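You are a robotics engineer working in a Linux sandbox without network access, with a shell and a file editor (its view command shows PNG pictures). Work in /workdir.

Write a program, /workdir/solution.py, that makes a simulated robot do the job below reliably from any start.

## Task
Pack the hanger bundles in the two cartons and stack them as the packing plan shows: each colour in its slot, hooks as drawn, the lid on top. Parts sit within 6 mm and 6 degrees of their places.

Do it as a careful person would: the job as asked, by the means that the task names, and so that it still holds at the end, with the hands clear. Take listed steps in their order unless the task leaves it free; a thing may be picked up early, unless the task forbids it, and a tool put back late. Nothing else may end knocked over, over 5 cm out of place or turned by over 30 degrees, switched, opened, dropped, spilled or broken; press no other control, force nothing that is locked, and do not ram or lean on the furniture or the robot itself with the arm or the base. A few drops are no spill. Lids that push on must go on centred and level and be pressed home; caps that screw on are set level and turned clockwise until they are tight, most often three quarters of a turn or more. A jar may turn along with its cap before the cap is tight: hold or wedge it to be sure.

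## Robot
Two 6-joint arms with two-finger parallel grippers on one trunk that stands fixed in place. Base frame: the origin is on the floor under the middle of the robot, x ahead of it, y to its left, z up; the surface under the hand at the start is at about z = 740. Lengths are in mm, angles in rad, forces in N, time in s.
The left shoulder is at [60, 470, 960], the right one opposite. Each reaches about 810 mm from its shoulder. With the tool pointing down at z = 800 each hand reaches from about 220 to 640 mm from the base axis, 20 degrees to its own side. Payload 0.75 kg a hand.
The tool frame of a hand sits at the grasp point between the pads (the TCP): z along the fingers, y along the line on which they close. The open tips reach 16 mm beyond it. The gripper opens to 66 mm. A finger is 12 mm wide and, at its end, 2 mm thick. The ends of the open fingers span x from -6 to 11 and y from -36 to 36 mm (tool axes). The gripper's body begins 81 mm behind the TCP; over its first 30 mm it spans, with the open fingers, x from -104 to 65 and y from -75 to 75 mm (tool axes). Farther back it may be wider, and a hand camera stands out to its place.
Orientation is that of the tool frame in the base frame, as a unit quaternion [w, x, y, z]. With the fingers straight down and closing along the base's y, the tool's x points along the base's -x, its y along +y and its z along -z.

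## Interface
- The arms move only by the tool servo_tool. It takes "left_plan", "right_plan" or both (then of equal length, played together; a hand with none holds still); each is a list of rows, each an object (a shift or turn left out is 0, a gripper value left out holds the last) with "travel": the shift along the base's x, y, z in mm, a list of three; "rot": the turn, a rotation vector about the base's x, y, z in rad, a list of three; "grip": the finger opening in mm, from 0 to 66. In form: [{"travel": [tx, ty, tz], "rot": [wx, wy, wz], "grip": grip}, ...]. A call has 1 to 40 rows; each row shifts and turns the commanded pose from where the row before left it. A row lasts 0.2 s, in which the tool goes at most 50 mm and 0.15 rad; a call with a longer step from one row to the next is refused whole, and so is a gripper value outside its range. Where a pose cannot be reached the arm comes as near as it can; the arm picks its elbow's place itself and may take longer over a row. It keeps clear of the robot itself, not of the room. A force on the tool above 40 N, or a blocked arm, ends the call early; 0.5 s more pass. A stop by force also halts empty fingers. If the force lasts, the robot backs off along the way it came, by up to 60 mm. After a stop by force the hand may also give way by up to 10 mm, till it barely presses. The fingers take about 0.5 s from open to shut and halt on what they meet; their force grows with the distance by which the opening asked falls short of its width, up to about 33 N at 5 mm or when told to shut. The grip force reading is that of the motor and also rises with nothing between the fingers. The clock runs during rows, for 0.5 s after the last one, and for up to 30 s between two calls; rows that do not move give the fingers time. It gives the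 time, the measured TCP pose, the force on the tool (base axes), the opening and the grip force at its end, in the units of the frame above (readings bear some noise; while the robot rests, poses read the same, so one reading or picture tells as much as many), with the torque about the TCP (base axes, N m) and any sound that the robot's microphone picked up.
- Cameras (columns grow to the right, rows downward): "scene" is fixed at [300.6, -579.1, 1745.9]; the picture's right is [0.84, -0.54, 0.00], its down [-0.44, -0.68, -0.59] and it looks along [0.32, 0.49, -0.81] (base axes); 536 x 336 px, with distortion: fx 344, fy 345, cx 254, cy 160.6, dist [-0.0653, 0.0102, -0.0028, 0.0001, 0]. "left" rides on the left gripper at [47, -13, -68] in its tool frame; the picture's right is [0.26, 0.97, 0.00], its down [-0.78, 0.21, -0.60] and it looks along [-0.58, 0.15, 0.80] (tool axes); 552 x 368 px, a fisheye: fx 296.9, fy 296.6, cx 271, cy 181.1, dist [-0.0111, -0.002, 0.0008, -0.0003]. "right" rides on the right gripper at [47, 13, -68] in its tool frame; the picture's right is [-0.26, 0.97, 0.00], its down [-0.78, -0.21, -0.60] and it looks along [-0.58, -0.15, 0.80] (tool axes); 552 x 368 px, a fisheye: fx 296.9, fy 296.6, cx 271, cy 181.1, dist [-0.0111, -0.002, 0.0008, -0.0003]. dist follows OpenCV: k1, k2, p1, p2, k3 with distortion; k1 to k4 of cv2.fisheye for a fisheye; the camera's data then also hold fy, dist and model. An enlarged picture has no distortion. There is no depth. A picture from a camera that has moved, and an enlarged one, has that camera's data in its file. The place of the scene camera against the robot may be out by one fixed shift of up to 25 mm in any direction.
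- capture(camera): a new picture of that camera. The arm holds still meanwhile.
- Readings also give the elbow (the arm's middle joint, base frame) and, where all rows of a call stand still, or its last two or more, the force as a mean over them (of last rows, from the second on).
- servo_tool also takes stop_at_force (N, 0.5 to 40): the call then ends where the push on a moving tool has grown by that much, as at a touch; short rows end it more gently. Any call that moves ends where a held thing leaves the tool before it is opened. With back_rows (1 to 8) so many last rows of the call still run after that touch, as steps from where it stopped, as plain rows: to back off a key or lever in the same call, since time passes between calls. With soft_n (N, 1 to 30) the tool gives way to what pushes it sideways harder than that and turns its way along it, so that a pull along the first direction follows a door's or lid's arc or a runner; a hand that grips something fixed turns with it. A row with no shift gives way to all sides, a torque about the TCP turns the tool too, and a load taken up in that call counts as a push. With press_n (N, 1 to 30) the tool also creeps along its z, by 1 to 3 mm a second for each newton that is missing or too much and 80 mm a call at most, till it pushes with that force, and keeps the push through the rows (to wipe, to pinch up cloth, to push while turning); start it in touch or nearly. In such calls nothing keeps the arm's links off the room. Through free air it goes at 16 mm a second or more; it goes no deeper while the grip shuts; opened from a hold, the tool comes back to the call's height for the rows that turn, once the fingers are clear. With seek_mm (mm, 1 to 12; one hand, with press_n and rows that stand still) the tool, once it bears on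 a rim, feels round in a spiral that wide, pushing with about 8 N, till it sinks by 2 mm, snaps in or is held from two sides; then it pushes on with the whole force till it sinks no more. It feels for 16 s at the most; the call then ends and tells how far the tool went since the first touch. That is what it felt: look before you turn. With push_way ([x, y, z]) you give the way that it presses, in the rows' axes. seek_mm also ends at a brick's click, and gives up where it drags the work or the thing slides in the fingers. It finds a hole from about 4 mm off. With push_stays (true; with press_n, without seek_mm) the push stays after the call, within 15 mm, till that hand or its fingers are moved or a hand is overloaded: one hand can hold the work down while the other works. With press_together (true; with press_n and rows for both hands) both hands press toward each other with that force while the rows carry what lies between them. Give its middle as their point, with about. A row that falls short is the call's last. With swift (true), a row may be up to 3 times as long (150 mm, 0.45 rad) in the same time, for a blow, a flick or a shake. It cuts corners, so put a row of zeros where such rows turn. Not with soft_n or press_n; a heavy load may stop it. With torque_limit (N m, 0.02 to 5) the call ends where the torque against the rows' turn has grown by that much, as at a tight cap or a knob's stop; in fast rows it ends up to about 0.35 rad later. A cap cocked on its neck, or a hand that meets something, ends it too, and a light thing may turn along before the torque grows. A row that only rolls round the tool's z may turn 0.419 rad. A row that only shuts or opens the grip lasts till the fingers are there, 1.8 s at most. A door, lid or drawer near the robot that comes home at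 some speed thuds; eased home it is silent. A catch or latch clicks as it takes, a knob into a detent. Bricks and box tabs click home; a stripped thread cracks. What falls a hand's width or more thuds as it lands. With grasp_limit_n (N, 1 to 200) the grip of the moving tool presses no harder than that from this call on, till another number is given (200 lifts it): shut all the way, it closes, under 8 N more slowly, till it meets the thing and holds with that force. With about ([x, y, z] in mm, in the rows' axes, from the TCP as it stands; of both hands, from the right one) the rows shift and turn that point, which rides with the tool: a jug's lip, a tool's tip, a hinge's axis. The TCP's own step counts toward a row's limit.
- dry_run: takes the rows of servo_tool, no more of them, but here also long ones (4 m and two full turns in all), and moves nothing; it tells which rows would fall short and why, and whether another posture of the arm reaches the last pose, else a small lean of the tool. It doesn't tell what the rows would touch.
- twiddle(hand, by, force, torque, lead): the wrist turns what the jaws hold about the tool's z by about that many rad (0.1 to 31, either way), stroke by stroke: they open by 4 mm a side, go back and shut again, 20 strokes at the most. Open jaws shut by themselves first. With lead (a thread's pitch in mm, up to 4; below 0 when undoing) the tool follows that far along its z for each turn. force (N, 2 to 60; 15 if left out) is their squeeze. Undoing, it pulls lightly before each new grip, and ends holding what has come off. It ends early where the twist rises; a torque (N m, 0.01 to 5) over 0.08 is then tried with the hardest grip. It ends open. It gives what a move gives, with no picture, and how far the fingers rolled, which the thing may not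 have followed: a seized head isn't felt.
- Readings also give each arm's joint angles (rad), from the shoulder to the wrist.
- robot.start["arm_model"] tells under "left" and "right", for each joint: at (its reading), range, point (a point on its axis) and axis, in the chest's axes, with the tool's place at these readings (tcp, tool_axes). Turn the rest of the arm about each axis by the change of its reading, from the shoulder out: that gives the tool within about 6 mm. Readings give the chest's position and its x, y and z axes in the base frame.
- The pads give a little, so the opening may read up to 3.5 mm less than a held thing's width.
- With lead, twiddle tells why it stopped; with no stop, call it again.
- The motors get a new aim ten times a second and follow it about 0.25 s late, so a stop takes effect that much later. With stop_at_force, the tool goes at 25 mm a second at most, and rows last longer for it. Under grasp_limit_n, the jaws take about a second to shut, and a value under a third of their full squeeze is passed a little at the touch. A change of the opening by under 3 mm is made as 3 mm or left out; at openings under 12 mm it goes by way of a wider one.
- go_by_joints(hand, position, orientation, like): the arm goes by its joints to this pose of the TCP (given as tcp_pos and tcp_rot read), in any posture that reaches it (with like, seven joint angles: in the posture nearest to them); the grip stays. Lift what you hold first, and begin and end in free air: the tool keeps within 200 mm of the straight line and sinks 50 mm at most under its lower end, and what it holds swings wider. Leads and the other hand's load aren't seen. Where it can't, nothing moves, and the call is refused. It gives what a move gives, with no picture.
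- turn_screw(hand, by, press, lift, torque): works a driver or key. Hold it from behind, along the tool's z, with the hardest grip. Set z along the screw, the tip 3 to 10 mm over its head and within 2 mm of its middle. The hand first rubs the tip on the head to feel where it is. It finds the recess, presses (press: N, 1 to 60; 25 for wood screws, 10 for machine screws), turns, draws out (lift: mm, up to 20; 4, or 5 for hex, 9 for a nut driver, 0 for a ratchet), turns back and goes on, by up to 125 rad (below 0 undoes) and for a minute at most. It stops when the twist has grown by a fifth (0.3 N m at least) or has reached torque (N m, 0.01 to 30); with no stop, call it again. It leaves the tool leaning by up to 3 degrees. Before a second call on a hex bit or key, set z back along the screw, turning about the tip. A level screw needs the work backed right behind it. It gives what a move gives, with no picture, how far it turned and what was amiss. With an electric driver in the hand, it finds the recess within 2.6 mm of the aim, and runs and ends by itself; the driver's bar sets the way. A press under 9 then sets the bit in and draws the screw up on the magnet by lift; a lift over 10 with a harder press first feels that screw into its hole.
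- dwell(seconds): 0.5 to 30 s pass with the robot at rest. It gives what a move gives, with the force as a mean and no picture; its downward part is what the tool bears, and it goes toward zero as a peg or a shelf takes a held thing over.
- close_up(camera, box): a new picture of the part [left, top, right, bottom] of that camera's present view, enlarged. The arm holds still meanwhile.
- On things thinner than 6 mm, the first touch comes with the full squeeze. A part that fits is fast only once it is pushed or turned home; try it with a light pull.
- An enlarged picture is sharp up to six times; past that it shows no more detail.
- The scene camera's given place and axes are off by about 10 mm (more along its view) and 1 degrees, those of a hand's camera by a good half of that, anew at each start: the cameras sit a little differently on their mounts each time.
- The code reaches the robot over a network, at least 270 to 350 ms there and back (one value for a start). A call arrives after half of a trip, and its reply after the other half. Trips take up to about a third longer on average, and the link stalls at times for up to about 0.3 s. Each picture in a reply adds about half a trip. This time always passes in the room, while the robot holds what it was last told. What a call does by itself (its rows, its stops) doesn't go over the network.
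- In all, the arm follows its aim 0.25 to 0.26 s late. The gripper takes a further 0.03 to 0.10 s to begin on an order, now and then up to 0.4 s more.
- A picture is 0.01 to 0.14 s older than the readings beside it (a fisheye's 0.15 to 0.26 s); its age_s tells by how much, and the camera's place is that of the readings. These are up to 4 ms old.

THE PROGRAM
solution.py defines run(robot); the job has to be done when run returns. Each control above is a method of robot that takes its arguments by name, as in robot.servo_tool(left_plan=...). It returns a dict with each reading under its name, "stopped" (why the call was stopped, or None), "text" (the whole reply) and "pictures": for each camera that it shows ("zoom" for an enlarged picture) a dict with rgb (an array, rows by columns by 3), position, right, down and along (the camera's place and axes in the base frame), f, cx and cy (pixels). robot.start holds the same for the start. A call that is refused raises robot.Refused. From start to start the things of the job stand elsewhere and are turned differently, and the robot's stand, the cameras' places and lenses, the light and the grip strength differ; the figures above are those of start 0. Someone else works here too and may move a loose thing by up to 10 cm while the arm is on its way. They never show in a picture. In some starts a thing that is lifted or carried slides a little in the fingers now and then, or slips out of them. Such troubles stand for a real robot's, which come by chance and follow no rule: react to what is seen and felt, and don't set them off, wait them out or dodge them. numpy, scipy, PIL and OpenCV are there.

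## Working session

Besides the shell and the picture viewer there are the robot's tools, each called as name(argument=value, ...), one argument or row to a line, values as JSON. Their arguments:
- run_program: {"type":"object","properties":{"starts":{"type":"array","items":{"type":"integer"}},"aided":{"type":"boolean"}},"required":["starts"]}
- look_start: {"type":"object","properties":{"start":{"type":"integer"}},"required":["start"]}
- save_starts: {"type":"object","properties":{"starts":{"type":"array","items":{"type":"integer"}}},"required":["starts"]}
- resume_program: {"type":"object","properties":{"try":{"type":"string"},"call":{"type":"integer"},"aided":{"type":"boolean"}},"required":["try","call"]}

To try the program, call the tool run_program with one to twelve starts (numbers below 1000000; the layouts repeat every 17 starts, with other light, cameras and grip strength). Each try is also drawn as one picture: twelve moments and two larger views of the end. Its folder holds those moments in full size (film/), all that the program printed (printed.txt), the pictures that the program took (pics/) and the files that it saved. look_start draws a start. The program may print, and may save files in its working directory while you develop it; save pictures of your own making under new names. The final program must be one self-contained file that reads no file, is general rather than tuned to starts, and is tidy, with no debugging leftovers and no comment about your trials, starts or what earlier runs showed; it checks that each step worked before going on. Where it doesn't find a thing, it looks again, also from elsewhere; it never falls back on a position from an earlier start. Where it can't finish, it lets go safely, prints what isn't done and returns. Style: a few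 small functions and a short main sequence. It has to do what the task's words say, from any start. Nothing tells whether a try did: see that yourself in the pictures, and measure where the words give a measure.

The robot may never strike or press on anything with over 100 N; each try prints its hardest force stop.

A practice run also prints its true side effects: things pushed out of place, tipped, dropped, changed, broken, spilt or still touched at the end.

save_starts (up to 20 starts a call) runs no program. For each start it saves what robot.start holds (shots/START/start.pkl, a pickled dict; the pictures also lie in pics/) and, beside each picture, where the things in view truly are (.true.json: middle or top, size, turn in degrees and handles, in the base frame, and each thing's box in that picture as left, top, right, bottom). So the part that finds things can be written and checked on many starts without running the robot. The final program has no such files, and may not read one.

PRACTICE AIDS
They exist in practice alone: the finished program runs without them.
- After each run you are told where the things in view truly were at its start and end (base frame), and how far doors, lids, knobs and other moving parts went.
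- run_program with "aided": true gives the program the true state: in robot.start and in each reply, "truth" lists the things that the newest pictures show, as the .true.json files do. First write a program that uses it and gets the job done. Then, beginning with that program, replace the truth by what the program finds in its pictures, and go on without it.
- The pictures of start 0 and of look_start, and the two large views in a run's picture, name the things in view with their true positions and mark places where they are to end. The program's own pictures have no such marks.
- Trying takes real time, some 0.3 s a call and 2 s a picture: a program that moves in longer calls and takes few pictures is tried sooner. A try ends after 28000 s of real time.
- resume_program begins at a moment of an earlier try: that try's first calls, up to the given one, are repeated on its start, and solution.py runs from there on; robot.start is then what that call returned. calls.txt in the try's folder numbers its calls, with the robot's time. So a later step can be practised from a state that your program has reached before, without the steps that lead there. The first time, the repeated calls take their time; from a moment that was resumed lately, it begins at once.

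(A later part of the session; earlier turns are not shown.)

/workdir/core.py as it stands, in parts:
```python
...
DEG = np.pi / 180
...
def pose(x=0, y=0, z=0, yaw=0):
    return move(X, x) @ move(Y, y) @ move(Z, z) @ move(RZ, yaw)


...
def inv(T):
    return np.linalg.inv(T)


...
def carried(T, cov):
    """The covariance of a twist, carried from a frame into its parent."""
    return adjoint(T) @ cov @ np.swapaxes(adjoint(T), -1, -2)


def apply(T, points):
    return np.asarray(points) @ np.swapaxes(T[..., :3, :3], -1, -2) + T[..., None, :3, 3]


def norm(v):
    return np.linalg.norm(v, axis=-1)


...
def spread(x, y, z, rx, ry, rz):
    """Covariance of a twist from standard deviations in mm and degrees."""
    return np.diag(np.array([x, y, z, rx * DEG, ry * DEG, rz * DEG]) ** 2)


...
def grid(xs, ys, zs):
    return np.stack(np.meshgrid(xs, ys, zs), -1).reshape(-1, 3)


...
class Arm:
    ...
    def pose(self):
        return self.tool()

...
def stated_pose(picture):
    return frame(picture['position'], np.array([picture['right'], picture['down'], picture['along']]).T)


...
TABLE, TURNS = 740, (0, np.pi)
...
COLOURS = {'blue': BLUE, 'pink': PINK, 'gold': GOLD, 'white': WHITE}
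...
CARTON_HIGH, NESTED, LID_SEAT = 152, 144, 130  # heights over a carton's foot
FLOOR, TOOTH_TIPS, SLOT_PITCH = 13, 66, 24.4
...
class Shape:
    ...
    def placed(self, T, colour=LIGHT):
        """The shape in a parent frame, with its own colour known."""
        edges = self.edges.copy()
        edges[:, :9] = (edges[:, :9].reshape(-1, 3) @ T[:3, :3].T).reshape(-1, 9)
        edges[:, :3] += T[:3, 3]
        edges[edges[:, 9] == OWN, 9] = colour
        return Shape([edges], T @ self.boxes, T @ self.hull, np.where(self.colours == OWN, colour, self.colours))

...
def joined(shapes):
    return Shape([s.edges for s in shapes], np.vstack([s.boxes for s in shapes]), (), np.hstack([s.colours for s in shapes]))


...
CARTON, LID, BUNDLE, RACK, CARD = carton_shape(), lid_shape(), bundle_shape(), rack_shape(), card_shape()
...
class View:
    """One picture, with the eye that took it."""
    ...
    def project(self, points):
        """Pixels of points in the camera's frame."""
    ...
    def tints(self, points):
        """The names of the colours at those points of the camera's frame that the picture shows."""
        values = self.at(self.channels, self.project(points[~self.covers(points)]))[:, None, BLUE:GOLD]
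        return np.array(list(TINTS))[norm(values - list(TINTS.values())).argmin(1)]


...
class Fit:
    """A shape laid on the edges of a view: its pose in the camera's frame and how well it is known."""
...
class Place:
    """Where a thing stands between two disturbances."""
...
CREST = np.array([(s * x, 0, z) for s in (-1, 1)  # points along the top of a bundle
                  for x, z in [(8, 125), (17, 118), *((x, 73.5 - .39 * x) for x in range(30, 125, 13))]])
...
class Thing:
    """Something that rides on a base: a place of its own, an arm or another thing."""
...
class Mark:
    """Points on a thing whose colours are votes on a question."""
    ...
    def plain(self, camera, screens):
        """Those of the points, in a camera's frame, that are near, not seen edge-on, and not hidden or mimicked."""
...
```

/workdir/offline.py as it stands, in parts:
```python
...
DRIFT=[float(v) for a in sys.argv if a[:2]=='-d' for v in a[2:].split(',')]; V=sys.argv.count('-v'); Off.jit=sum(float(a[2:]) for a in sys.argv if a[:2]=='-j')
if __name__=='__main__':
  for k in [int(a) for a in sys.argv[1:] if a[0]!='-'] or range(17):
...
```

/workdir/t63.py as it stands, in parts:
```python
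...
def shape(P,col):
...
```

run_program(
  starts=[101,102,103,104,105,106,107,108,109,110],
)

```text
start 101: the program ran to its end; ended at 919 s after 478 calls; force stops 0; side effects: none; picture: runs/027_start101/film.png
truly, at the start (base frame, mm): yellow banded carton middle [517.0, 75.0, 816.0], turned 5.0 degrees; green banded carton middle [775.0, -243.0, 816.0], turned -88.0 degrees; carton lid middle [640.0, 412.0, 765.0], turned -88.0 degrees; gold hanger bundle middle [391.0, -241.0, 808.0], turned -88.0 degrees; gold hanger bundle middle [353.0, 469.0, 808.0], turned -92.0 degrees; white hanger bundle middle [478.0, -238.0, 808.0], turned -88.0 degrees; white hanger bundle middle [439.0, 466.0, 808.0], turned 88.0 degrees; pink hanger bundle middle [295.0, 471.0, 808.0], turned -92.0 degrees; blue hanger bundle middle [333.0, -242.0, 808.0], turned -88.0 degrees; blue hanger bundle middle [449.0, -239.0, 808.0], turned -88.0 degrees; white hanger bundle middle [381.0, 468.0, 808.0], turned -92.0 degrees; pink hanger bundle middle [507.0, -237.0, 808.0], turned -88.0 degrees; pink hanger bundle middle [468.0, 465.0, 808.0], turned -92.0 degrees; gold hanger bundle middle [324.0, 470.0, 808.0], turned 88.0 degrees; gold hanger bundle middle [420.0, -240.0, 808.0], turned 92.0 degrees; blue hanger bundle middle [410.0, 467.0, 808.0], turned -92.0 degrees
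truly, at the end (base frame, mm): yellow banded carton middle [354.0, 56.0, 816.0], turned -91.0 degrees; green banded carton middle [355.0, 56.0, 960.0], turned -91.0 degrees; carton lid middle [354.0, 57.0, 1039.0], turned -91.0 degrees; bundle holder middle [381.0, 468.0, 766.0], turned -92.0 degrees

start 102: the program ran to its end; ended at 1047 s after 548 calls; force stops 0; side effects: none; picture: runs/027_start102/film.png
truly, at the start (base frame, mm): yellow banded carton middle [590.0, 69.0, 816.0], turned -27.0 degrees; green banded carton middle [794.0, -288.0, 816.0], turned 55.0 degrees; carton lid middle [690.0, 390.0, 765.0], turned -90.0 degrees; gold hanger bundle middle [427.0, -243.0, 808.0], turned -86.0 degrees; gold hanger bundle middle [415.0, 412.0, 808.0], turned -100.0 degrees; white hanger bundle middle [514.0, -236.0, 808.0], turned -86.0 degrees; white hanger bundle middle [501.0, 397.0, 808.0], turned 80.0 degrees; pink hanger bundle middle [358.0, 422.0, 808.0], turned -100.0 degrees; blue hanger bundle middle [369.0, -248.0, 808.0], turned -86.0 degrees; blue hanger bundle middle [485.0, -239.0, 808.0], turned -86.0 degrees; white hanger bundle middle [444.0, 407.0, 808.0], turned -100.0 degrees; pink hanger bundle middle [543.0, -234.0, 808.0], turned -86.0 degrees; pink hanger bundle middle [530.0, 392.0, 808.0], turned -100.0 degrees; gold hanger bundle middle [387.0, 417.0, 808.0], turned 80.0 degrees; gold hanger bundle middle [456.0, -241.0, 808.0], turned 94.0 degrees; blue hanger bundle middle [473.0, 402.0, 808.0], turned -100.0 degrees
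truly, at the end (base frame, mm): yellow banded carton middle [397.0, 58.0, 816.0], turned -90.0 degrees; green banded carton middle [397.0, 59.0, 960.0], turned -90.0 degrees; carton lid middle [397.0, 59.0, 1039.0], turned -90.0 degrees; bundle holder middle [444.0, 407.0, 766.0], turned -100.0 degrees
the upper carton is not seen where it should be: trying again

start 103: the program ran to its end; ended at 1270 s after 647 calls; force stops 0; side effects: none; picture: runs/027_start103/film.png
truly, at the start (base frame, mm): yellow banded carton middle [410.0, -49.0, 816.0], turned 1.0 degrees; green banded carton middle [675.0, -346.0, 816.0], turned 66.0 degrees; carton lid middle [646.0, 253.0, 765.0], turned -95.0 degrees; gold hanger bundle middle [352.0, -350.0, 808.0], turned -91.0 degrees; gold hanger bundle middle [364.0, 233.0, 808.0], turned -95.0 degrees; white hanger bundle middle [439.0, -352.0, 808.0], turned -91.0 degrees; white hanger bundle middle [450.0, 225.0, 808.0], turned 85.0 degrees; pink hanger bundle middle [306.0, 238.0, 808.0], turned -95.0 degrees; blue hanger bundle middle [294.0, -349.0, 808.0], turned -91.0 degrees; blue hanger bundle middle [410.0, -351.0, 808.0], turned -91.0 degrees; white hanger bundle middle [393.0, 230.0, 808.0], turned -95.0 degrees; pink hanger bundle middle [468.0, -352.0, 808.0], turned -91.0 degrees; pink hanger bundle middle [479.0, 223.0, 808.0], turned -95.0 degrees; gold hanger bundle middle [335.0, 235.0, 808.0], turned 85.0 degrees; gold hanger bundle middle [381.0, -350.0, 808.0], turned 89.0 degrees; blue hanger bundle middle [422.0, 228.0, 808.0], turned -95.0 degrees
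truly, at the end (base frame, mm): yellow banded carton middle [345.0, -62.0, 816.0], turned -90.0 degrees; green banded carton middle [344.0, -63.0, 960.0], turned -90.0 degrees; carton lid middle [345.0, -63.0, 1039.0], turned -90.0 degrees; bundle holder middle [381.0, -350.0, 766.0], turned -91.0 degrees
the gold bundle has slid in the fingers: trying again

start 104: the program ran to its end; ended at 1121 s after 555 calls; force stops 0; side effects: none; picture: runs/027_start104/film.png
truly, at the start (base frame, mm): yellow banded carton middle [460.0, 22.0, 816.0], turned 168.0 degrees; green banded carton middle [752.0, -280.0, 816.0], turned 154.0 degrees; carton lid middle [589.0, 387.0, 765.0], turned -91.0 degrees; gold hanger bundle middle [351.0, -293.0, 808.0], turned -90.0 degrees; gold hanger bundle middle [311.0, 397.0, 808.0], turned -82.0 degrees; white hanger bundle middle [438.0, -294.0, 808.0], turned -90.0 degrees; white hanger bundle middle [397.0, 410.0, 808.0], turned 98.0 degrees; pink hanger bundle middle [253.0, 388.0, 808.0], turned -82.0 degrees; blue hanger bundle middle [293.0, -293.0, 808.0], turned -90.0 degrees; blue hanger bundle middle [409.0, -294.0, 808.0], turned -90.0 degrees; white hanger bundle middle [340.0, 401.0, 808.0], turned -82.0 degrees; pink hanger bundle middle [467.0, -294.0, 808.0], turned -90.0 degrees; pink hanger bundle middle [426.0, 414.0, 808.0], turned -82.0 degrees; gold hanger bundle middle [282.0, 393.0, 808.0], turned 98.0 degrees; gold hanger bundle middle [380.0, -293.0, 808.0], turned 90.0 degrees; blue hanger bundle middle [368.0, 405.0, 808.0], turned -82.0 degrees
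truly, at the end (base frame, mm): yellow banded carton middle [310.0, 43.0, 816.0], turned 91.0 degrees; green banded carton middle [310.0, 44.0, 960.0], turned 91.0 degrees; carton lid middle [310.0, 43.0, 1039.0], turned -89.0 degrees; bundle holder middle [340.0, 401.0, 766.0], turned -82.0 degrees; bundle holder middle [380.0, -293.0, 766.0], turned -90.0 degrees
the lower carton is not seen where it should be: trying again

start 105: the program ran to its end; ended at 960 s after 491 calls; force stops 0; side effects: none; picture: runs/027_start105/film.png
truly, at the start (base frame, mm): yellow banded carton middle [456.0, 11.0, 816.0], turned -171.0 degrees; green banded carton middle [616.0, -340.0, 816.0], turned -103.0 degrees; carton lid middle [604.0, 307.0, 765.0], turned -96.0 degrees; gold hanger bundle middle [320.0, -321.0, 808.0], turned -85.0 degrees; gold hanger bundle middle [318.0, 327.0, 808.0], turned -100.0 degrees; white hanger bundle middle [407.0, -313.0, 808.0], turned -85.0 degrees; white hanger bundle middle [404.0, 311.0, 808.0], turned 80.0 degrees; pink hanger bundle middle [261.0, 337.0, 808.0], turned -100.0 degrees; blue hanger bundle middle [262.0, -326.0, 808.0], turned -85.0 degrees; blue hanger bundle middle [378.0, -316.0, 808.0], turned -85.0 degrees; white hanger bundle middle [347.0, 321.0, 808.0], turned -100.0 degrees; pink hanger bundle middle [436.0, -310.0, 808.0], turned -85.0 degrees; pink hanger bundle middle [432.0, 306.0, 808.0], turned -100.0 degrees; gold hanger bundle middle [290.0, 332.0, 808.0], turned 80.0 degrees; gold hanger bundle middle [349.0, -318.0, 808.0], turned 95.0 degrees; blue hanger bundle middle [375.0, 316.0, 808.0], turned -100.0 degrees
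truly, at the end (base frame, mm): yellow banded carton middle [310.0, 7.0, 816.0], turned 91.0 degrees; green banded carton middle [311.0, 7.0, 960.0], turned 91.0 degrees; carton lid middle [310.0, 8.0, 1039.0], turned -89.0 degrees; bundle holder middle [347.0, 322.0, 766.0], turned -100.0 degrees; bundle holder middle [349.0, -318.0, 766.0], turned -85.0 degrees
the lid is not seen where it should be: trying again

start 106: the program ran to its end; ended at 1039 s after 534 calls; force stops 0; side effects: none; picture: runs/027_start106/film.png
truly, at the start (base frame, mm): yellow banded carton middle [584.0, 103.0, 816.0], turned -2.0 degrees; green banded carton middle [753.0, -178.0, 816.0], turned -77.0 degrees; carton lid middle [703.0, 407.0, 765.0], turned -82.0 degrees; gold hanger bundle middle [430.0, -251.0, 808.0], turned -83.0 degrees; gold hanger bundle middle [417.0, 370.0, 808.0], turned -94.0 degrees; white hanger bundle middle [517.0, -241.0, 808.0], turned -83.0 degrees; white hanger bundle middle [504.0, 363.0, 808.0], turned 86.0 degrees; pink hanger bundle middle [359.0, 374.0, 808.0], turned -94.0 degrees; blue hanger bundle middle [373.0, -258.0, 808.0], turned -83.0 degrees; blue hanger bundle middle [488.0, -244.0, 808.0], turned -83.0 degrees; white hanger bundle middle [446.0, 367.0, 808.0], turned -94.0 degrees; pink hanger bundle middle [545.0, -238.0, 808.0], turned -83.0 degrees; pink hanger bundle middle [533.0, 361.0, 808.0], turned -94.0 degrees; gold hanger bundle middle [388.0, 372.0, 808.0], turned 86.0 degrees; gold hanger bundle middle [459.0, -248.0, 808.0], turned 97.0 degrees; blue hanger bundle middle [475.0, 365.0, 808.0], turned -94.0 degrees
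truly, at the end (base frame, mm): yellow banded carton middle [400.0, 49.0, 816.0], turned -90.0 degrees; green banded carton middle [401.0, 49.0, 960.0], turned -90.0 degrees; carton lid middle [400.0, 49.0, 1039.0], turned -90.0 degrees; gold hanger bundle middle [425.0, 50.0, 961.0], turned -90.0 degrees; white hanger bundle middle [473.0, 50.0, 961.0], turned -90.0 degrees; pink hanger bundle middle [353.0, 51.0, 961.0], turned -90.0 degrees; white hanger bundle middle [329.0, 50.0, 961.0], turned -90.0 degrees; pink hanger bundle middle [376.0, 50.0, 961.0], turned -90.0 degrees; gold hanger bundle middle [400.0, 47.0, 961.0], turned -90.0 degrees; blue hanger bundle middle [448.0, 47.0, 961.0], turned -90.0 degrees; bundle holder middle [446.0, 367.0, 766.0], turned -94.0 degrees
the white bundle has slid in the fingers: trying again
the lid is not seen where it should be: trying again

start 107: the program ran to its end; ended at 1111 s after 582 calls; force stops 0; side effects: none; picture: runs/027_start107/film.png
truly, at the start (base frame, mm): yellow banded carton middle [484.0, -94.0, 816.0], turned -21.0 degrees; green banded carton middle [687.0, -405.0, 816.0], turned 172.0 degrees; carton lid middle [586.0, 222.0, 765.0], turned -87.0 degrees; gold hanger bundle middle [369.0, -380.0, 808.0], turned -89.0 degrees; gold hanger bundle middle [327.0, 204.0, 808.0], turned -89.0 degrees; white hanger bundle middle [456.0, -379.0, 808.0], turned -89.0 degrees; white hanger bundle middle [414.0, 205.0, 808.0], turned 91.0 degrees; pink hanger bundle middle [269.0, 203.0, 808.0], turned -89.0 degrees; blue hanger bundle middle [311.0, -381.0, 808.0], turned -89.0 degrees; blue hanger bundle middle [427.0, -380.0, 808.0], turned -89.0 degrees; white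 hanger bundle middle [356.0, 204.0, 808.0], turned -89.0 degrees; pink hanger bundle middle [485.0, -379.0, 808.0], turned -89.0 degrees; pink hanger bundle middle [443.0, 205.0, 808.0], turned -89.0 degrees; gold hanger bundle middle [298.0, 203.0, 808.0], turned 91.0 degrees; gold hanger bundle middle [398.0, -380.0, 808.0], turned 91.0 degrees; blue hanger bundle middle [385.0, 204.0, 808.0], turned -89.0 degrees
truly, at the end (base frame, mm): yellow banded carton middle [333.0, -90.0, 816.0], turned -86.0 degrees; green banded carton middle [334.0, -90.0, 960.0], turned -86.0 degrees; carton lid middle [333.0, -90.0, 1039.0], turned -86.0 degrees; bundle holder middle [398.0, -380.0, 766.0], turned -89.0 degrees
the gold bundle has slid in the fingers: trying again

start 108: the program ran to its end; ended at 1363 s after 695 calls; force stops 0; side effects: none; picture: runs/027_start108/film.png
truly, at the start (base frame, mm): yellow banded carton middle [537.0, 116.0, 816.0], turned -14.0 degrees; green banded carton middle [755.0, -236.0, 816.0], turned -59.0 degrees; carton lid middle [705.0, 433.0, 765.0], turned -91.0 degrees; gold hanger bundle middle [409.0, -195.0, 808.0], turned -96.0 degrees; gold hanger bundle middle [428.0, 415.0, 808.0], turned -97.0 degrees; white hanger bundle middle [495.0, -205.0, 808.0], turned -96.0 degrees; white hanger bundle middle [514.0, 404.0, 808.0], turned 83.0 degrees; pink hanger bundle middle [370.0, 422.0, 808.0], turned -97.0 degrees; blue hanger bundle middle [351.0, -189.0, 808.0], turned -96.0 degrees; blue hanger bundle middle [466.0, -202.0, 808.0], turned -96.0 degrees; white hanger bundle middle [456.0, 411.0, 808.0], turned -97.0 degrees; pink hanger bundle middle [524.0, -208.0, 808.0],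 turned -96.0 degrees; pink hanger bundle middle [543.0, 400.0, 808.0], turned -97.0 degrees; gold hanger bundle middle [399.0, 418.0, 808.0], turned 83.0 degrees; gold hanger bundle middle [438.0, -198.0, 808.0], turned 84.0 degrees; blue hanger bundle middle [485.0, 407.0, 808.0], turned -97.0 degrees
truly, at the end (base frame, mm): yellow banded carton middle [412.0, 103.0, 816.0], turned -99.0 degrees; green banded carton middle [412.0, 104.0, 960.0], turned -99.0 degrees; carton lid middle [412.0, 105.0, 1039.0], turned -99.0 degrees; bundle holder middle [456.0, 411.0, 766.0], turned -97.0 degrees
the blue bundle has slid in the fingers: trying again
the white bundle has slid in the fingers: trying again
the white bundle has slid in the fingers: trying again
the white bundle has slid in the fingers: trying again

start 109: the program ran to its end; ended at 1639 s after 809 calls; force stops 0; side effects: none; picture: runs/027_start109/film.png
truly, at the start (base frame, mm): yellow banded carton middle [660.0, -105.0, 816.0], turned 11.0 degrees; green banded carton middle [688.0, -475.0, 816.0], turned -145.0 degrees; carton lid middle [597.0, 217.0, 765.0], turned -91.0 degrees; gold hanger bundle middle [316.0, -275.0, 808.0], turned -96.0 degrees; gold hanger bundle middle [319.0, 158.0, 808.0], turned -80.0 degrees; white hanger bundle middle [402.0, -283.0, 808.0], turned -96.0 degrees; white hanger bundle middle [405.0, 172.0, 808.0], turned 100.0 degrees; pink hanger bundle middle [262.0, 148.0, 808.0], turned -80.0 degrees; blue hanger bundle middle [258.0, -269.0, 808.0], turned -96.0 degrees; blue hanger bundle middle [373.0, -280.0, 808.0], turned -96.0 degrees; white hanger bundle middle [348.0, 163.0, 808.0], turned -80.0 degrees;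 pink hanger bundle middle [431.0, -286.0, 808.0], turned -96.0 degrees; pink hanger bundle middle [434.0, 177.0, 808.0], turned -80.0 degrees; gold hanger bundle middle [291.0, 153.0, 808.0], turned 100.0 degrees; gold hanger bundle middle [344.0, -277.0, 808.0], turned 84.0 degrees; blue hanger bundle middle [377.0, 168.0, 808.0], turned -80.0 degrees
truly, at the end (base frame, mm): yellow banded carton middle [631.0, -228.0, 816.0], turned -168.0 degrees; green banded carton middle [630.0, -228.0, 960.0], turned -168.0 degrees; carton lid middle [629.0, -228.0, 1039.0], turned 11.0 degrees; gold hanger bundle middle [635.0, -250.0, 961.0], turned -168.0 degrees; white hanger bundle middle [645.0, -298.0, 961.0], turned -168.0 degrees; pink hanger bundle middle [623.0, -180.0, 961.0], turned -168.0 degrees; white hanger bundle middle [616.0, -157.0, 961.0], turned -168.0 degrees; pink hanger bundle middle [623.0, -204.0, 961.0], turned -168.0 degrees; gold hanger bundle middle [629.0, -228.0, 961.0], turned -168.0 degrees; blue hanger bundle middle [640.0, -275.0, 961.0], turned -168.0 degrees; bundle holder middle [344.0, -277.0, 766.0], turned -96.0 degrees
the pink bundle does not go in: trying again

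start 110: the program ran to its end; ended at 1282 s after 650 calls; force stops 0; side effects: none; picture: runs/027_start110/film.png
truly, at the start (base frame, mm): yellow banded carton middle [412.0, -53.0, 816.0], turned -73.0 degrees; green banded carton middle [756.0, -164.0, 816.0], turned -84.0 degrees; carton lid middle [599.0, 335.0, 765.0], turned -79.0 degrees; gold hanger bundle middle [363.0, -388.0, 808.0], turned -98.0 degrees; gold hanger bundle middle [307.0, 301.0, 808.0], turned -96.0 degrees; white hanger bundle middle [449.0, -400.0, 808.0], turned -98.0 degrees; white hanger bundle middle [393.0, 291.0, 808.0], turned 84.0 degrees; pink hanger bundle middle [249.0, 308.0, 808.0], turned -96.0 degrees; blue hanger bundle middle [305.0, -380.0, 808.0], turned -98.0 degrees; blue hanger bundle middle [420.0, -396.0, 808.0], turned -98.0 degrees; white hanger bundle middle [335.0, 298.0, 808.0], turned -96.0 degrees; pink hanger bundle middle [477.0, -404.0, 808.0], turned -98.0 degrees; pink hanger bundle middle [422.0, 288.0, 808.0], turned -96.0 degrees; gold hanger bundle middle [278.0, 304.0, 808.0], turned 84.0 degrees; gold hanger bundle middle [391.0, -392.0, 808.0], turned 82.0 degrees; blue hanger bundle middle [364.0, 295.0, 808.0], turned -96.0 degrees
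truly, at the end (base frame, mm): yellow banded carton middle [313.0, -7.0, 816.0], turned 89.0 degrees; green banded carton middle [314.0, -6.0, 960.0], turned 89.0 degrees; carton lid middle [314.0, -7.0, 1039.0], turned -91.0 degrees; bundle holder middle [391.0, -392.0, 766.0], turned -98.0 degrees; bundle holder middle [335.0, 298.0, 766.0], turned -96.0 degrees
the lower carton is not seen where it should be: trying again
```

View /workdir/runs/027_start106/film.png

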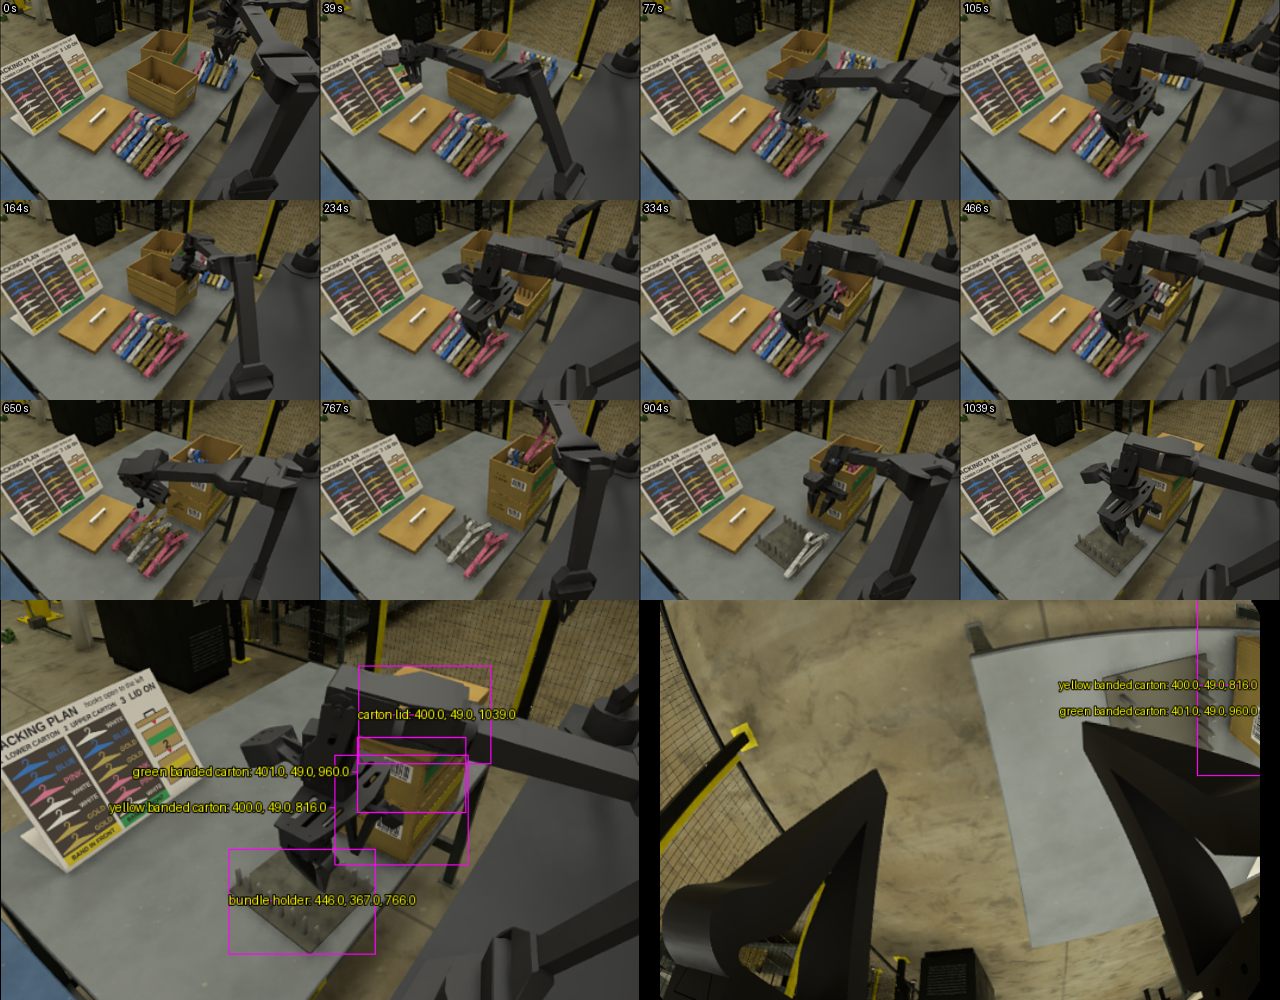

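```bash
cd /workdir; ls runs/027_start106 runs/027_start106/film; ls runs/027_start106/pics | wc -l; ls runs/027_start106/pics | tail -8; tail -5 runs/027_start106/calls.txt | cut -c1-200; cat runs/027_start106/pics/$(ls runs/027_start106/pics | grep json | tail -1) | head -c 700; df -h /workdir | tail -1
```

```text
runs/027_start106:
calls.txt
film
film.png
pics
printed.txt
solution.py

runs/027_start106/film:
00_0s.png
01_39s.png
02_77s.png
03_105s.png
04_164s.png
05_234s.png
06_334s.png
07_466s.png
08_650s.png
09_767s.png
10_904s.png
11_1039s.png
396
577_left.json
577_left.png
578_zoom.json
578_zoom.png
580_right.json
580_right.png
587_left.json
587_left.png
530 1030.7 s servo_tool
531 1031.9 s servo_tool
532 1033.8 s servo_tool
533 1034.1 s capture
534 1038.4 s servo_tool
{"position": [392.0, 161.9, 1113.2], "right": [0.9829, 0.1281, -0.1327], "down": [0.1578, -0.2121, 0.9644], "along": [0.0954, -0.9688, -0.2287], "f": 296.9, "cx": 271.0, "cy": 181.1, "fy": 296.6, "dist": [-0.0111, -0.002, 0.0008, -0.0003], "model": "fisheye", "age_s": 0.225}/dev/vda        252G  8.5G   73G  11% /
```

```bash
cd /workdir && export OMP_NUM_THREADS=1 && cat > verify.py <<'EOF'
"""verify.py run x y yaw: the best pictures of each full carton, with the bundles measured against their slots"""
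import sys,glob,json,pickle
from core import *
from PIL import Image
PLAN=[['blue','blue','pink','white','white','gold','gold'],['white','blue','gold','gold','pink','pink','white']]
class Eye:
    q=None
    def __init__(s,T): s.T=T
    def camera(s,q): return s.T,None
def load(f):
    c=json.load(open(f)); c['rgb']=np.array(Image.open(f[:-5]+'.png').convert('RGB')); return c
def check(d,x,y,yaw):
    files=sorted(glob.glob(d+'/pics/*.json'),key=lambda f:int(f.split('/')[-1].split('_')[0])); out=[]
    for tier in(0,1):
        C=pose(x,y,TABLE+NESTED*tier,yaw*DEG); slots=[pose(0,(3-k)*SLOT_PITCH,FLOOR) for k in range(7)]
        parts=[BUNDLE.placed(T,COLOURS[c]) for T,c in zip(slots,PLAN[tier])]; shape=joined([CARTON]+parts); found=[]
        lo,hi=((.3,.68),(.75,1))[tier]
        for f in files[int(lo*len(files)):int(hi*len(files))+1]:
            c=json.load(open(f)); cam=stated_pose(c)
            if 'zoom' in f or 'scene' in f: continue
            p=apply(inv(cam)@C,[(0,0,130)])[0]; e=apply(inv(C),[cam[:3,3]])[0]
            if p[2]<.72*norm(p) or e[2]<200 or norm(p)>520 or norm(e[:2])>2.2*(e[2]-130): continue
            view=View(load(f),Eye(cam)); guess=inv(cam)@C
            cov=carried(inv(guess),spread(8,8,8,3.5,3.5,3.5))+spread(4,4,2,.5,.5,1)
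            fit=Fit(view,shape,guess,cov)
            if not fit.count: continue
            ok=[]
            for T,c_ in zip(slots,PLAN[tier]):
                pts=Mark(Thing('',BUNDLE,Place(fit.pose@T,np.eye(6))),CREST).plain(np.eye(4),fit.pose@shape.boxes)
                t=Counter(view.tints(pts)) if len(pts) else Counter(); ok.append(t[c_]/max(2,t.total()))
            found.append((min(ok)*2+np.mean(ok)+fit.share,f,fit.pose,ok))
        found.sort(key=lambda t:-t[0])
        for sc,f,T,ok in found[:2]:
            c=load(f); view=View(c,Eye(np.eye(4))); P=view.project(apply(T,grid((-138,138),(-91,91),152))); a,b=P.min(0)-5,P.max(0)+5
            a=np.clip(a,0,[552,368]).astype(int); b=np.clip(b,0,[552,368]).astype(int); Z=min(400/(b-a)[0],330/(b-a)[1])
            im=cv2.resize(c['rgb'][a[1]:b[1],a[0]:b[0]],None,fx=Z,fy=Z,interpolation=cv2.INTER_CUBIC)
            im=np.clip(im*(235/np.percentile(im,98)),0,255).astype(np.uint8)
            px=lambda q:tuple(((view.project(apply(T,[q]))[0]-a+.5)*Z).astype(int))
            for S in slots: cv2.circle(im,px(apply(S,[(0,0,127)])[0]),2,(255,0,0),-1)
            cv2.putText(im,'B',px((0,-91,152)),0,.6,(0,255,0),2); cv2.putText(im,'+x',px((110,0,152)),0,.6,(0,255,255),2)
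            tile=np.zeros((330,400,3),np.uint8); tile[:im.shape[0],:im.shape[1]]=im[:330,:400]
            cv2.putText(tile,f"{d[-3:]} t{tier} {f.split('/')[-1][:5]}",(3,14),0,.5,(255,255,0),1); out.append(tile)
            print(d,tier,f.split('/')[-1],np.round(ok,1))
    return out
if __name__=='__main__':
    for line in sys.argv[1:]:
        d,*v=line.split(','); tiles=check('runs/'+d,*map(float,v)); tiles+=[np.zeros((330,400,3),np.uint8)]*(4-len(tiles)); cv2.imwrite(f'v/ver_{d[-3:]}.png',np.hstack(tiles)[...,::-1])
EOF
(python3 verify.py 027_start101,354,56,-91 027_start102,397,58,-90 027_start103,345,-62,-90 027_start104,310,43,91 027_start105,310,7,91 > o1.txt 2>&1 &) ; time python3 verify.py 027_start106,400,49,-90 027_start107,333,-90,-86 027_start108,412,103,-99 027_start109,631,-228,-168 027_start110,313,-7,89 > o2.txt 2>&1; sleep 10; cat o1.txt o2.txt
```

```text
runs/027_start101 0 259_right.json [1. 1. 1. 1. 1. 1. 1.]
runs/027_start101 0 227_right.json [1. 1. 1. 1. 1. 1. 1.]
runs/027_start101 1 498_left.json [1.  0.9 1.  1.  1.  1.  1. ]
runs/027_start101 1 513_right.json [1.  0.6 1.  1.  1.  0.8 1. ]
runs/027_start102 0 246_right.json [1. 1. 1. 1. 1. 1. 1.]
runs/027_start102 0 247_right.json [1. 1. 1. 1. 1. 1. 1.]
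runs/027_start102 1 570_left.json [1.  0.8 0.9 1.  1.  1.  1. ]
runs/027_start102 1 564_left.json [1.  0.9 1.  0.5 1.  0.8 1. ]
runs/027_start103 0 301_right.json [1.  0.9 0.8 1.  1.  1.  1. ]
runs/027_start103 0 279_left.json [1.  0.7 0.9 1.  1.  0.9 1. ]
runs/027_start103 1 669_left.json [1.  0.7 0.9 1.  1.  1.  1. ]
runs/027_start103 1 667_left.json [1.  1.  1.  0.7 1.  0.6 1. ]
runs/027_start104 0 324_right.json [1.  1.  0.9 1.  1.  1.  1. ]
runs/027_start104 0 337_right.json [0.9 1.  1.  1.  1.  0.9 1. ]
runs/027_start104 1 585_left.json [1.  1.  0.8 1.  1.  1.  1. ]
runs/027_start104 1 557_left.json [0.4 0.4 0.3 0.4 0.5 0.9 0.8]
runs/027_start105 0 302_right.json [1.  1.  1.  1.  1.  0.9 0.9]
runs/027_start105 0 288_right.json [1.  0.9 0.6 0.8 1.  1.  1. ]
runs/027_start105 1 504_left.json [1.  0.8 0.8 1.  0.9 0.9 1. ]
runs/027_start105 1 498_left.json [1.  1.  0.7 1.  1.  0.9 0.9]
runs/027_start106 0 275_right.json [1. 1. 1. 1. 1. 1. 1.]
runs/027_start106 0 274_right.json [1. 1. 1. 1. 1. 1. 1.]
runs/027_start106 1 541_left.json [1.  0.8 1.  0.8 1.  0.9 1. ]
runs/027_start106 1 572_right.json [1.  0.7 1.  1.  1.  0.8 1. ]
runs/027_start107 0 235_right.json [1. 1. 1. 1. 1. 1. 1.]
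runs/027_start107 0 234_right.json [1. 1. 1. 1. 1. 1. 1.]
runs/027_start107 1 611_left.json [1.  0.9 1.  0.9 1.  1.  1. ]
runs/027_start107 1 609_left.json [0.8 0.6 1.  0.5 1.  0.9 0.5]
runs/027_start108 0 340_right.json [1. 1. 1. 1. 1. 1. 1.]
runs/027_start108 0 388_right.json [1.  0.8 0.8 1.  0.8 1.  1. ]
runs/027_start108 1 718_left.json [1.  1.  0.8 1.  1.  1.  1. ]
runs/027_start108 1 711_left.json [0.9 1.  0.7 0.6 0.6 0.5 1. ]
runs/027_start109 0 367_right.json [1.  0.8 1.  1.  0.8 1.  1. ]
runs/027_start109 0 375_right.json [0.8 0.8 1.  1.  1.  0.6 0.5]
runs/027_start109 1 815_right.json [1.  1.  0.  1.  0.5 0.5 0.5]
runs/027_start109 1 764_right.json [0.1 1.  0.7 0.5 0.5 0.5 0.5]
runs/027_start110 0 430_right.json [1.  0.8 0.8 1.  1.  1.  1. ]
runs/027_start110 0 400_right.json [0.9 1.  0.5 0.6 1.  1.  1. ]
runs/027_start110 1 676_left.json [1.  1.  0.8 0.9 0.9 0.8 1. ]
runs/027_start110 1 669_left.json [1.  1.  1.  0.6 1.  1.  1. ]
real	0m51.492s
user	0m45.839s
sys	0m3.230s
```

```bash
cd /workdir && python3 -c "
import cv2,numpy as np
for n,S in (('a',(101,102,103,104)),('b',(105,106,107)),('c',(108,109,110))): cv2.imwrite(f'v/{n}.png',np.vstack([cv2.imread(f'v/ver_{s}.png') for s in S]))"
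```

```text
(no output)
```

View /workdir/v/a.png

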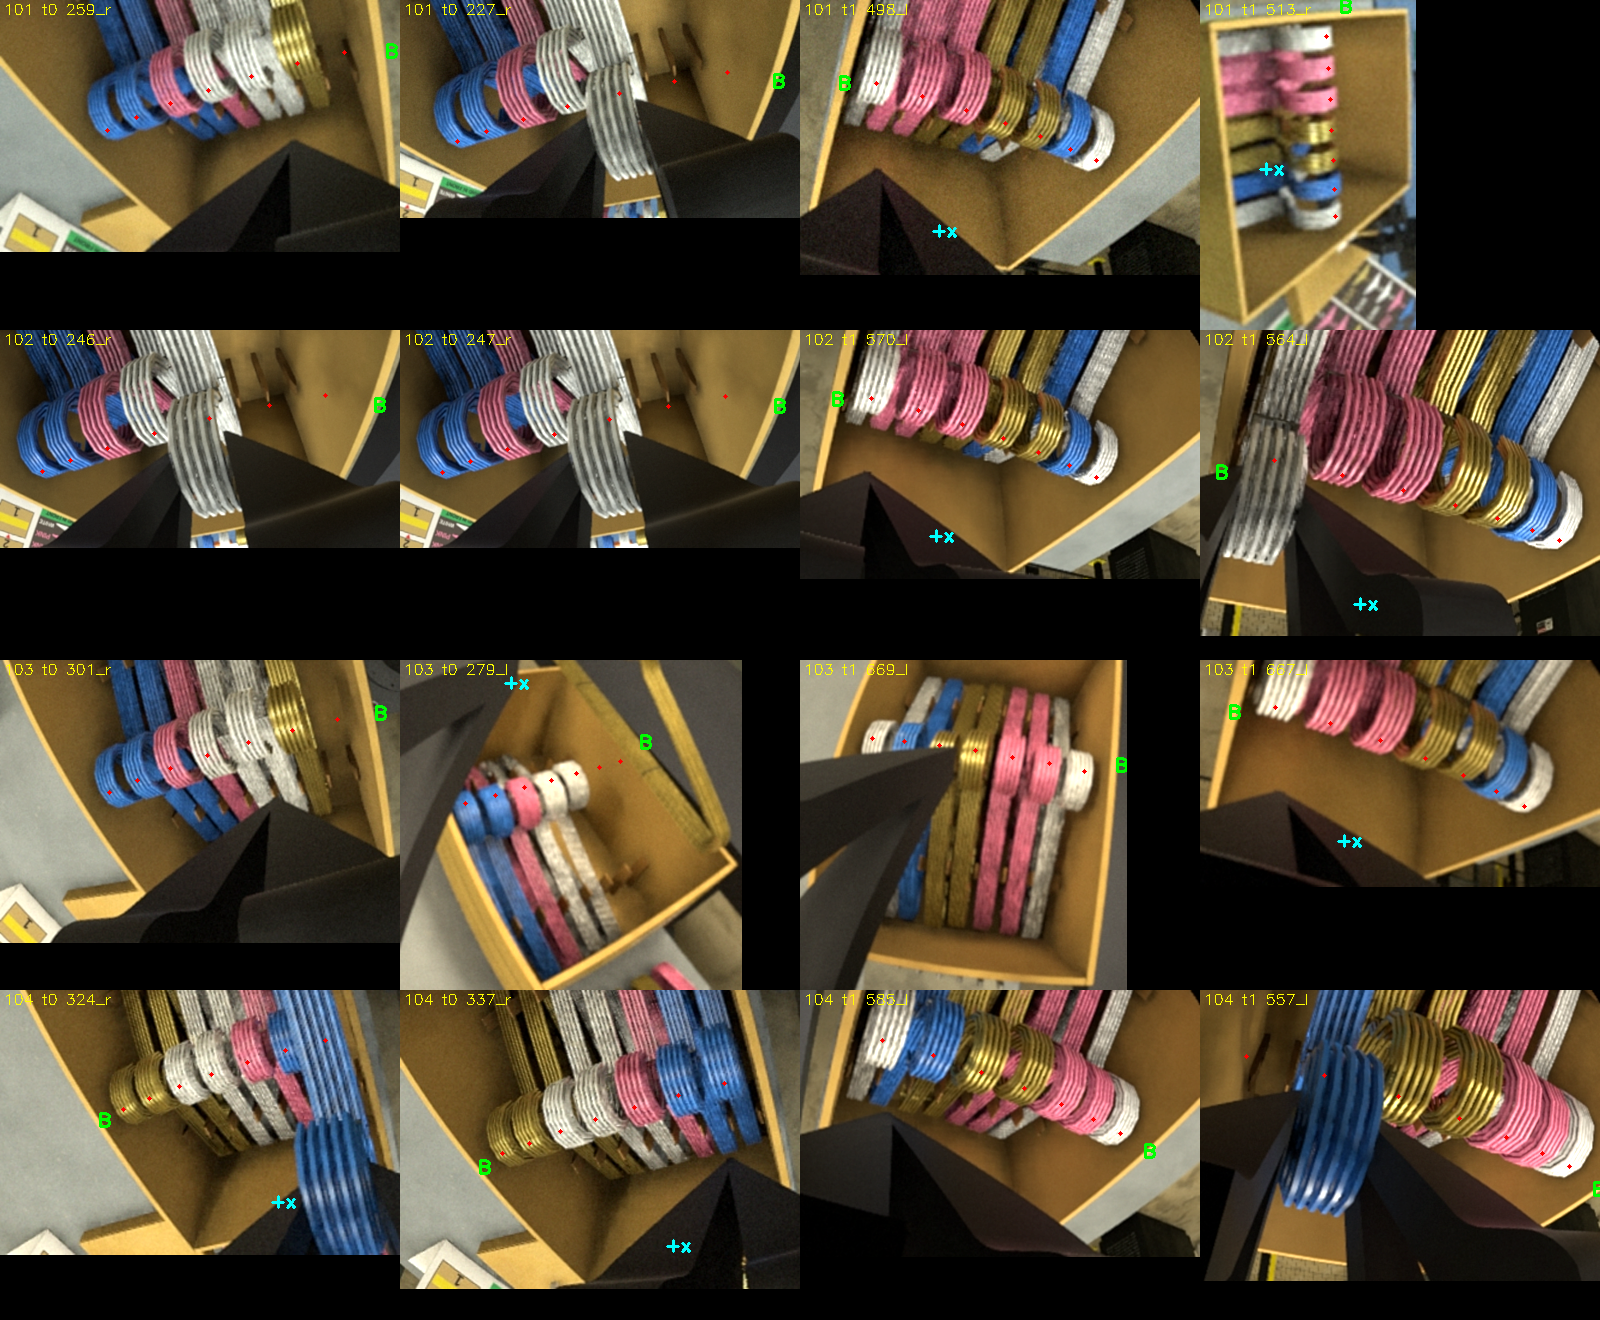

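```bash
cd /workdir && export OMP_NUM_THREADS=1 && cat > t100.py <<'EOF'
"""channel values at the crest of gold slots, empty and filled, in the after-placing pictures of logged runs"""
import rec,sys,pickle
from core import *
class Eye:
    q=None
for d in sys.argv[1:]:
    L=rec.load(d); kinds=Counter((x[1],x[2][0] if x[1]=='note' else '') for x in L); print(kinds)
    for x in L:
        if x[1]=='note' and x[2][0]=='view': print(x[0],[type(a) for a in x[2]],x[3]); break
EOF
cat rec.py; python3 t100.py runs/026_start83; grep -n 'after' runs/026_start83/log.txt | head -20 | cut -c1-150
```

```text
"""dev only: record / replay the robot"""
import pickle,copy,glob,numpy as np,cv2,time
def strip(r):
    r=dict(r); r['pictures']={k:{a:b for a,b in v.items() if a!='rgb'} for k,v in r.get('pictures',{}).items()}; r.pop('text',None); return r
class Recorder:
    def __init__(s,robot):
        s.r=robot; s.start=robot.start; s.Refused=robot.Refused; s.f=open('rec.pkl','wb'); s.n=0; s.last=robot.start; s.clock=0; s.put('start',{},robot.start)
    def put(s,name,kw,r):
        x=strip(r)
        if r.get('stopped') or 'sound' in r.get('text','').lower() or 'heard' in r.get('text','').lower(): x['text']=r.get('text')
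        pickle.dump((s.n,name,kw,x),s.f); s.f.flush()
    def note(s,*a): pickle.dump((s.n,'note',a,None),s.f); s.f.flush()
    def __getattr__(s,name):
        def call(**kw):
            s.n+=1
            r=getattr(s.r,name)(**kw); s.put(name,kw,r); s.last=r; s.clock=r.get('clock',s.clock); return r
        return call
def load(d):
    f=open(d+'/rec.pkl','rb'); out=[]
    while True:
        try: out.append(pickle.load(f))
        except EOFError: return out
def fill(d,n,r):
    r=dict(r); r['pictures']={k:dict(v,rgb=cv2.imread(f'{d}/pics/{n:03d}_{k}.png')[...,::-1].copy()) for k,v in r['pictures'].items()}; return r
def load(d,pictures=True):
    f=open(d+'/rec.pkl','rb'); out=[]
    while True:
        try: out.append(pickle.load(f))
        except Exception: break
    files=[p for p in sorted(glob.glob(d+'/pics/*.png'),key=lambda p:int(p.split('/')[-1].split('_')[0])) if '/000_' not in p]
    for n,name,kw,r in out:
        for k,v in (r or {}).get('pictures',{}).items():
            v['file']=f'{d}/pics/000_{k}.png' if name=='start' else files.pop(0)
            assert v['file'].endswith(k+'.png'),(v['file'],k)
    return out
def pic(v): return dict(v,rgb=cv2.imread(v['file'])[...,::-1].copy())
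Counter({('servo_tool', ''): 366, ('capture', ''): 233, ('note', 'view'): 184, ('note', 'grip'): 72, ('close_up', ''): 38, ('start', ''): 1})
3 [<class 'str'>, <class 'str'>, <class 'str'>, <class 'numpy.ndarray'>, <class 'bool'>, <class 'bool'>, <class 'bool'>, <class 'NoneType'>, <class 'list'>, <class 'NoneType'>] None
147:242  681   after |r +low 0.72/87 v[0.9]
163:281  756   after 2 calls err [-2.8 0.4 0.4] yaw 0.1 tilt 0/0.0 low 753/753
172:303  794   after 2 calls err [-0.9 0.4 0.2] yaw -0.0 tilt 0/0.0 low 753/753
181:325  836   after 2 calls unlisted?
192:354  893   after 2 calls err [-2.9 0.9 0.4] yaw -0.1 tilt 0/0.0 low 753/753
201:376  935   after 2 calls err [-3.2 -0.6 0.5] yaw 0.0 tilt 0/0.0 low 753/753
210:400  978   after 2 calls err [-0.8 -1.9 0.4] yaw 0.1 tilt 0/0.0 low 753/753
219:424 1022   after 2 calls err [-0.1 -2.5 0.6] yaw -0.0 tilt 0/0.0 low 753/753
231:451 1075   after |r +upp 0.74/74 v[3.0 2.1] |s +upp 1.00/307 +low 0.65/114 v[0.9 1.0]
242:475 1128   after 2 calls err [1.2 1.6 0.5] yaw -0.1 tilt 0/0.1 low 897/897
251:497 1178   after 2 calls err [0.8 0.6 0.5] yaw 0.2 tilt 0/0.1 low 897/897
260:522 1230   after 2 calls err [0.8 -0.1 0.6] yaw -0.2 tilt 0/0.1 low 897/897
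269:544 1272   after 2 calls err [1.6 0.3 0.6] yaw -0.0 tilt 0/0.1 low 897/897
278:566 1318   after 2 calls err [-0.9 -0.9 0.6] yaw -0.1 tilt 0/0.1 low 897/897
287:587 1364   after 2 calls err [1.5 -0.1 0.5] yaw -0.1 tilt 0/0.1 low 897/897
296:611 1405   after 2 calls err [1.8 -0.3 0.6] yaw 0.1 tilt 0/0.0 low 897/897
309:635 1443   after |l +lid 1.00/87 v[1.6] |s +lid 1.00/146 v[0.7]
```

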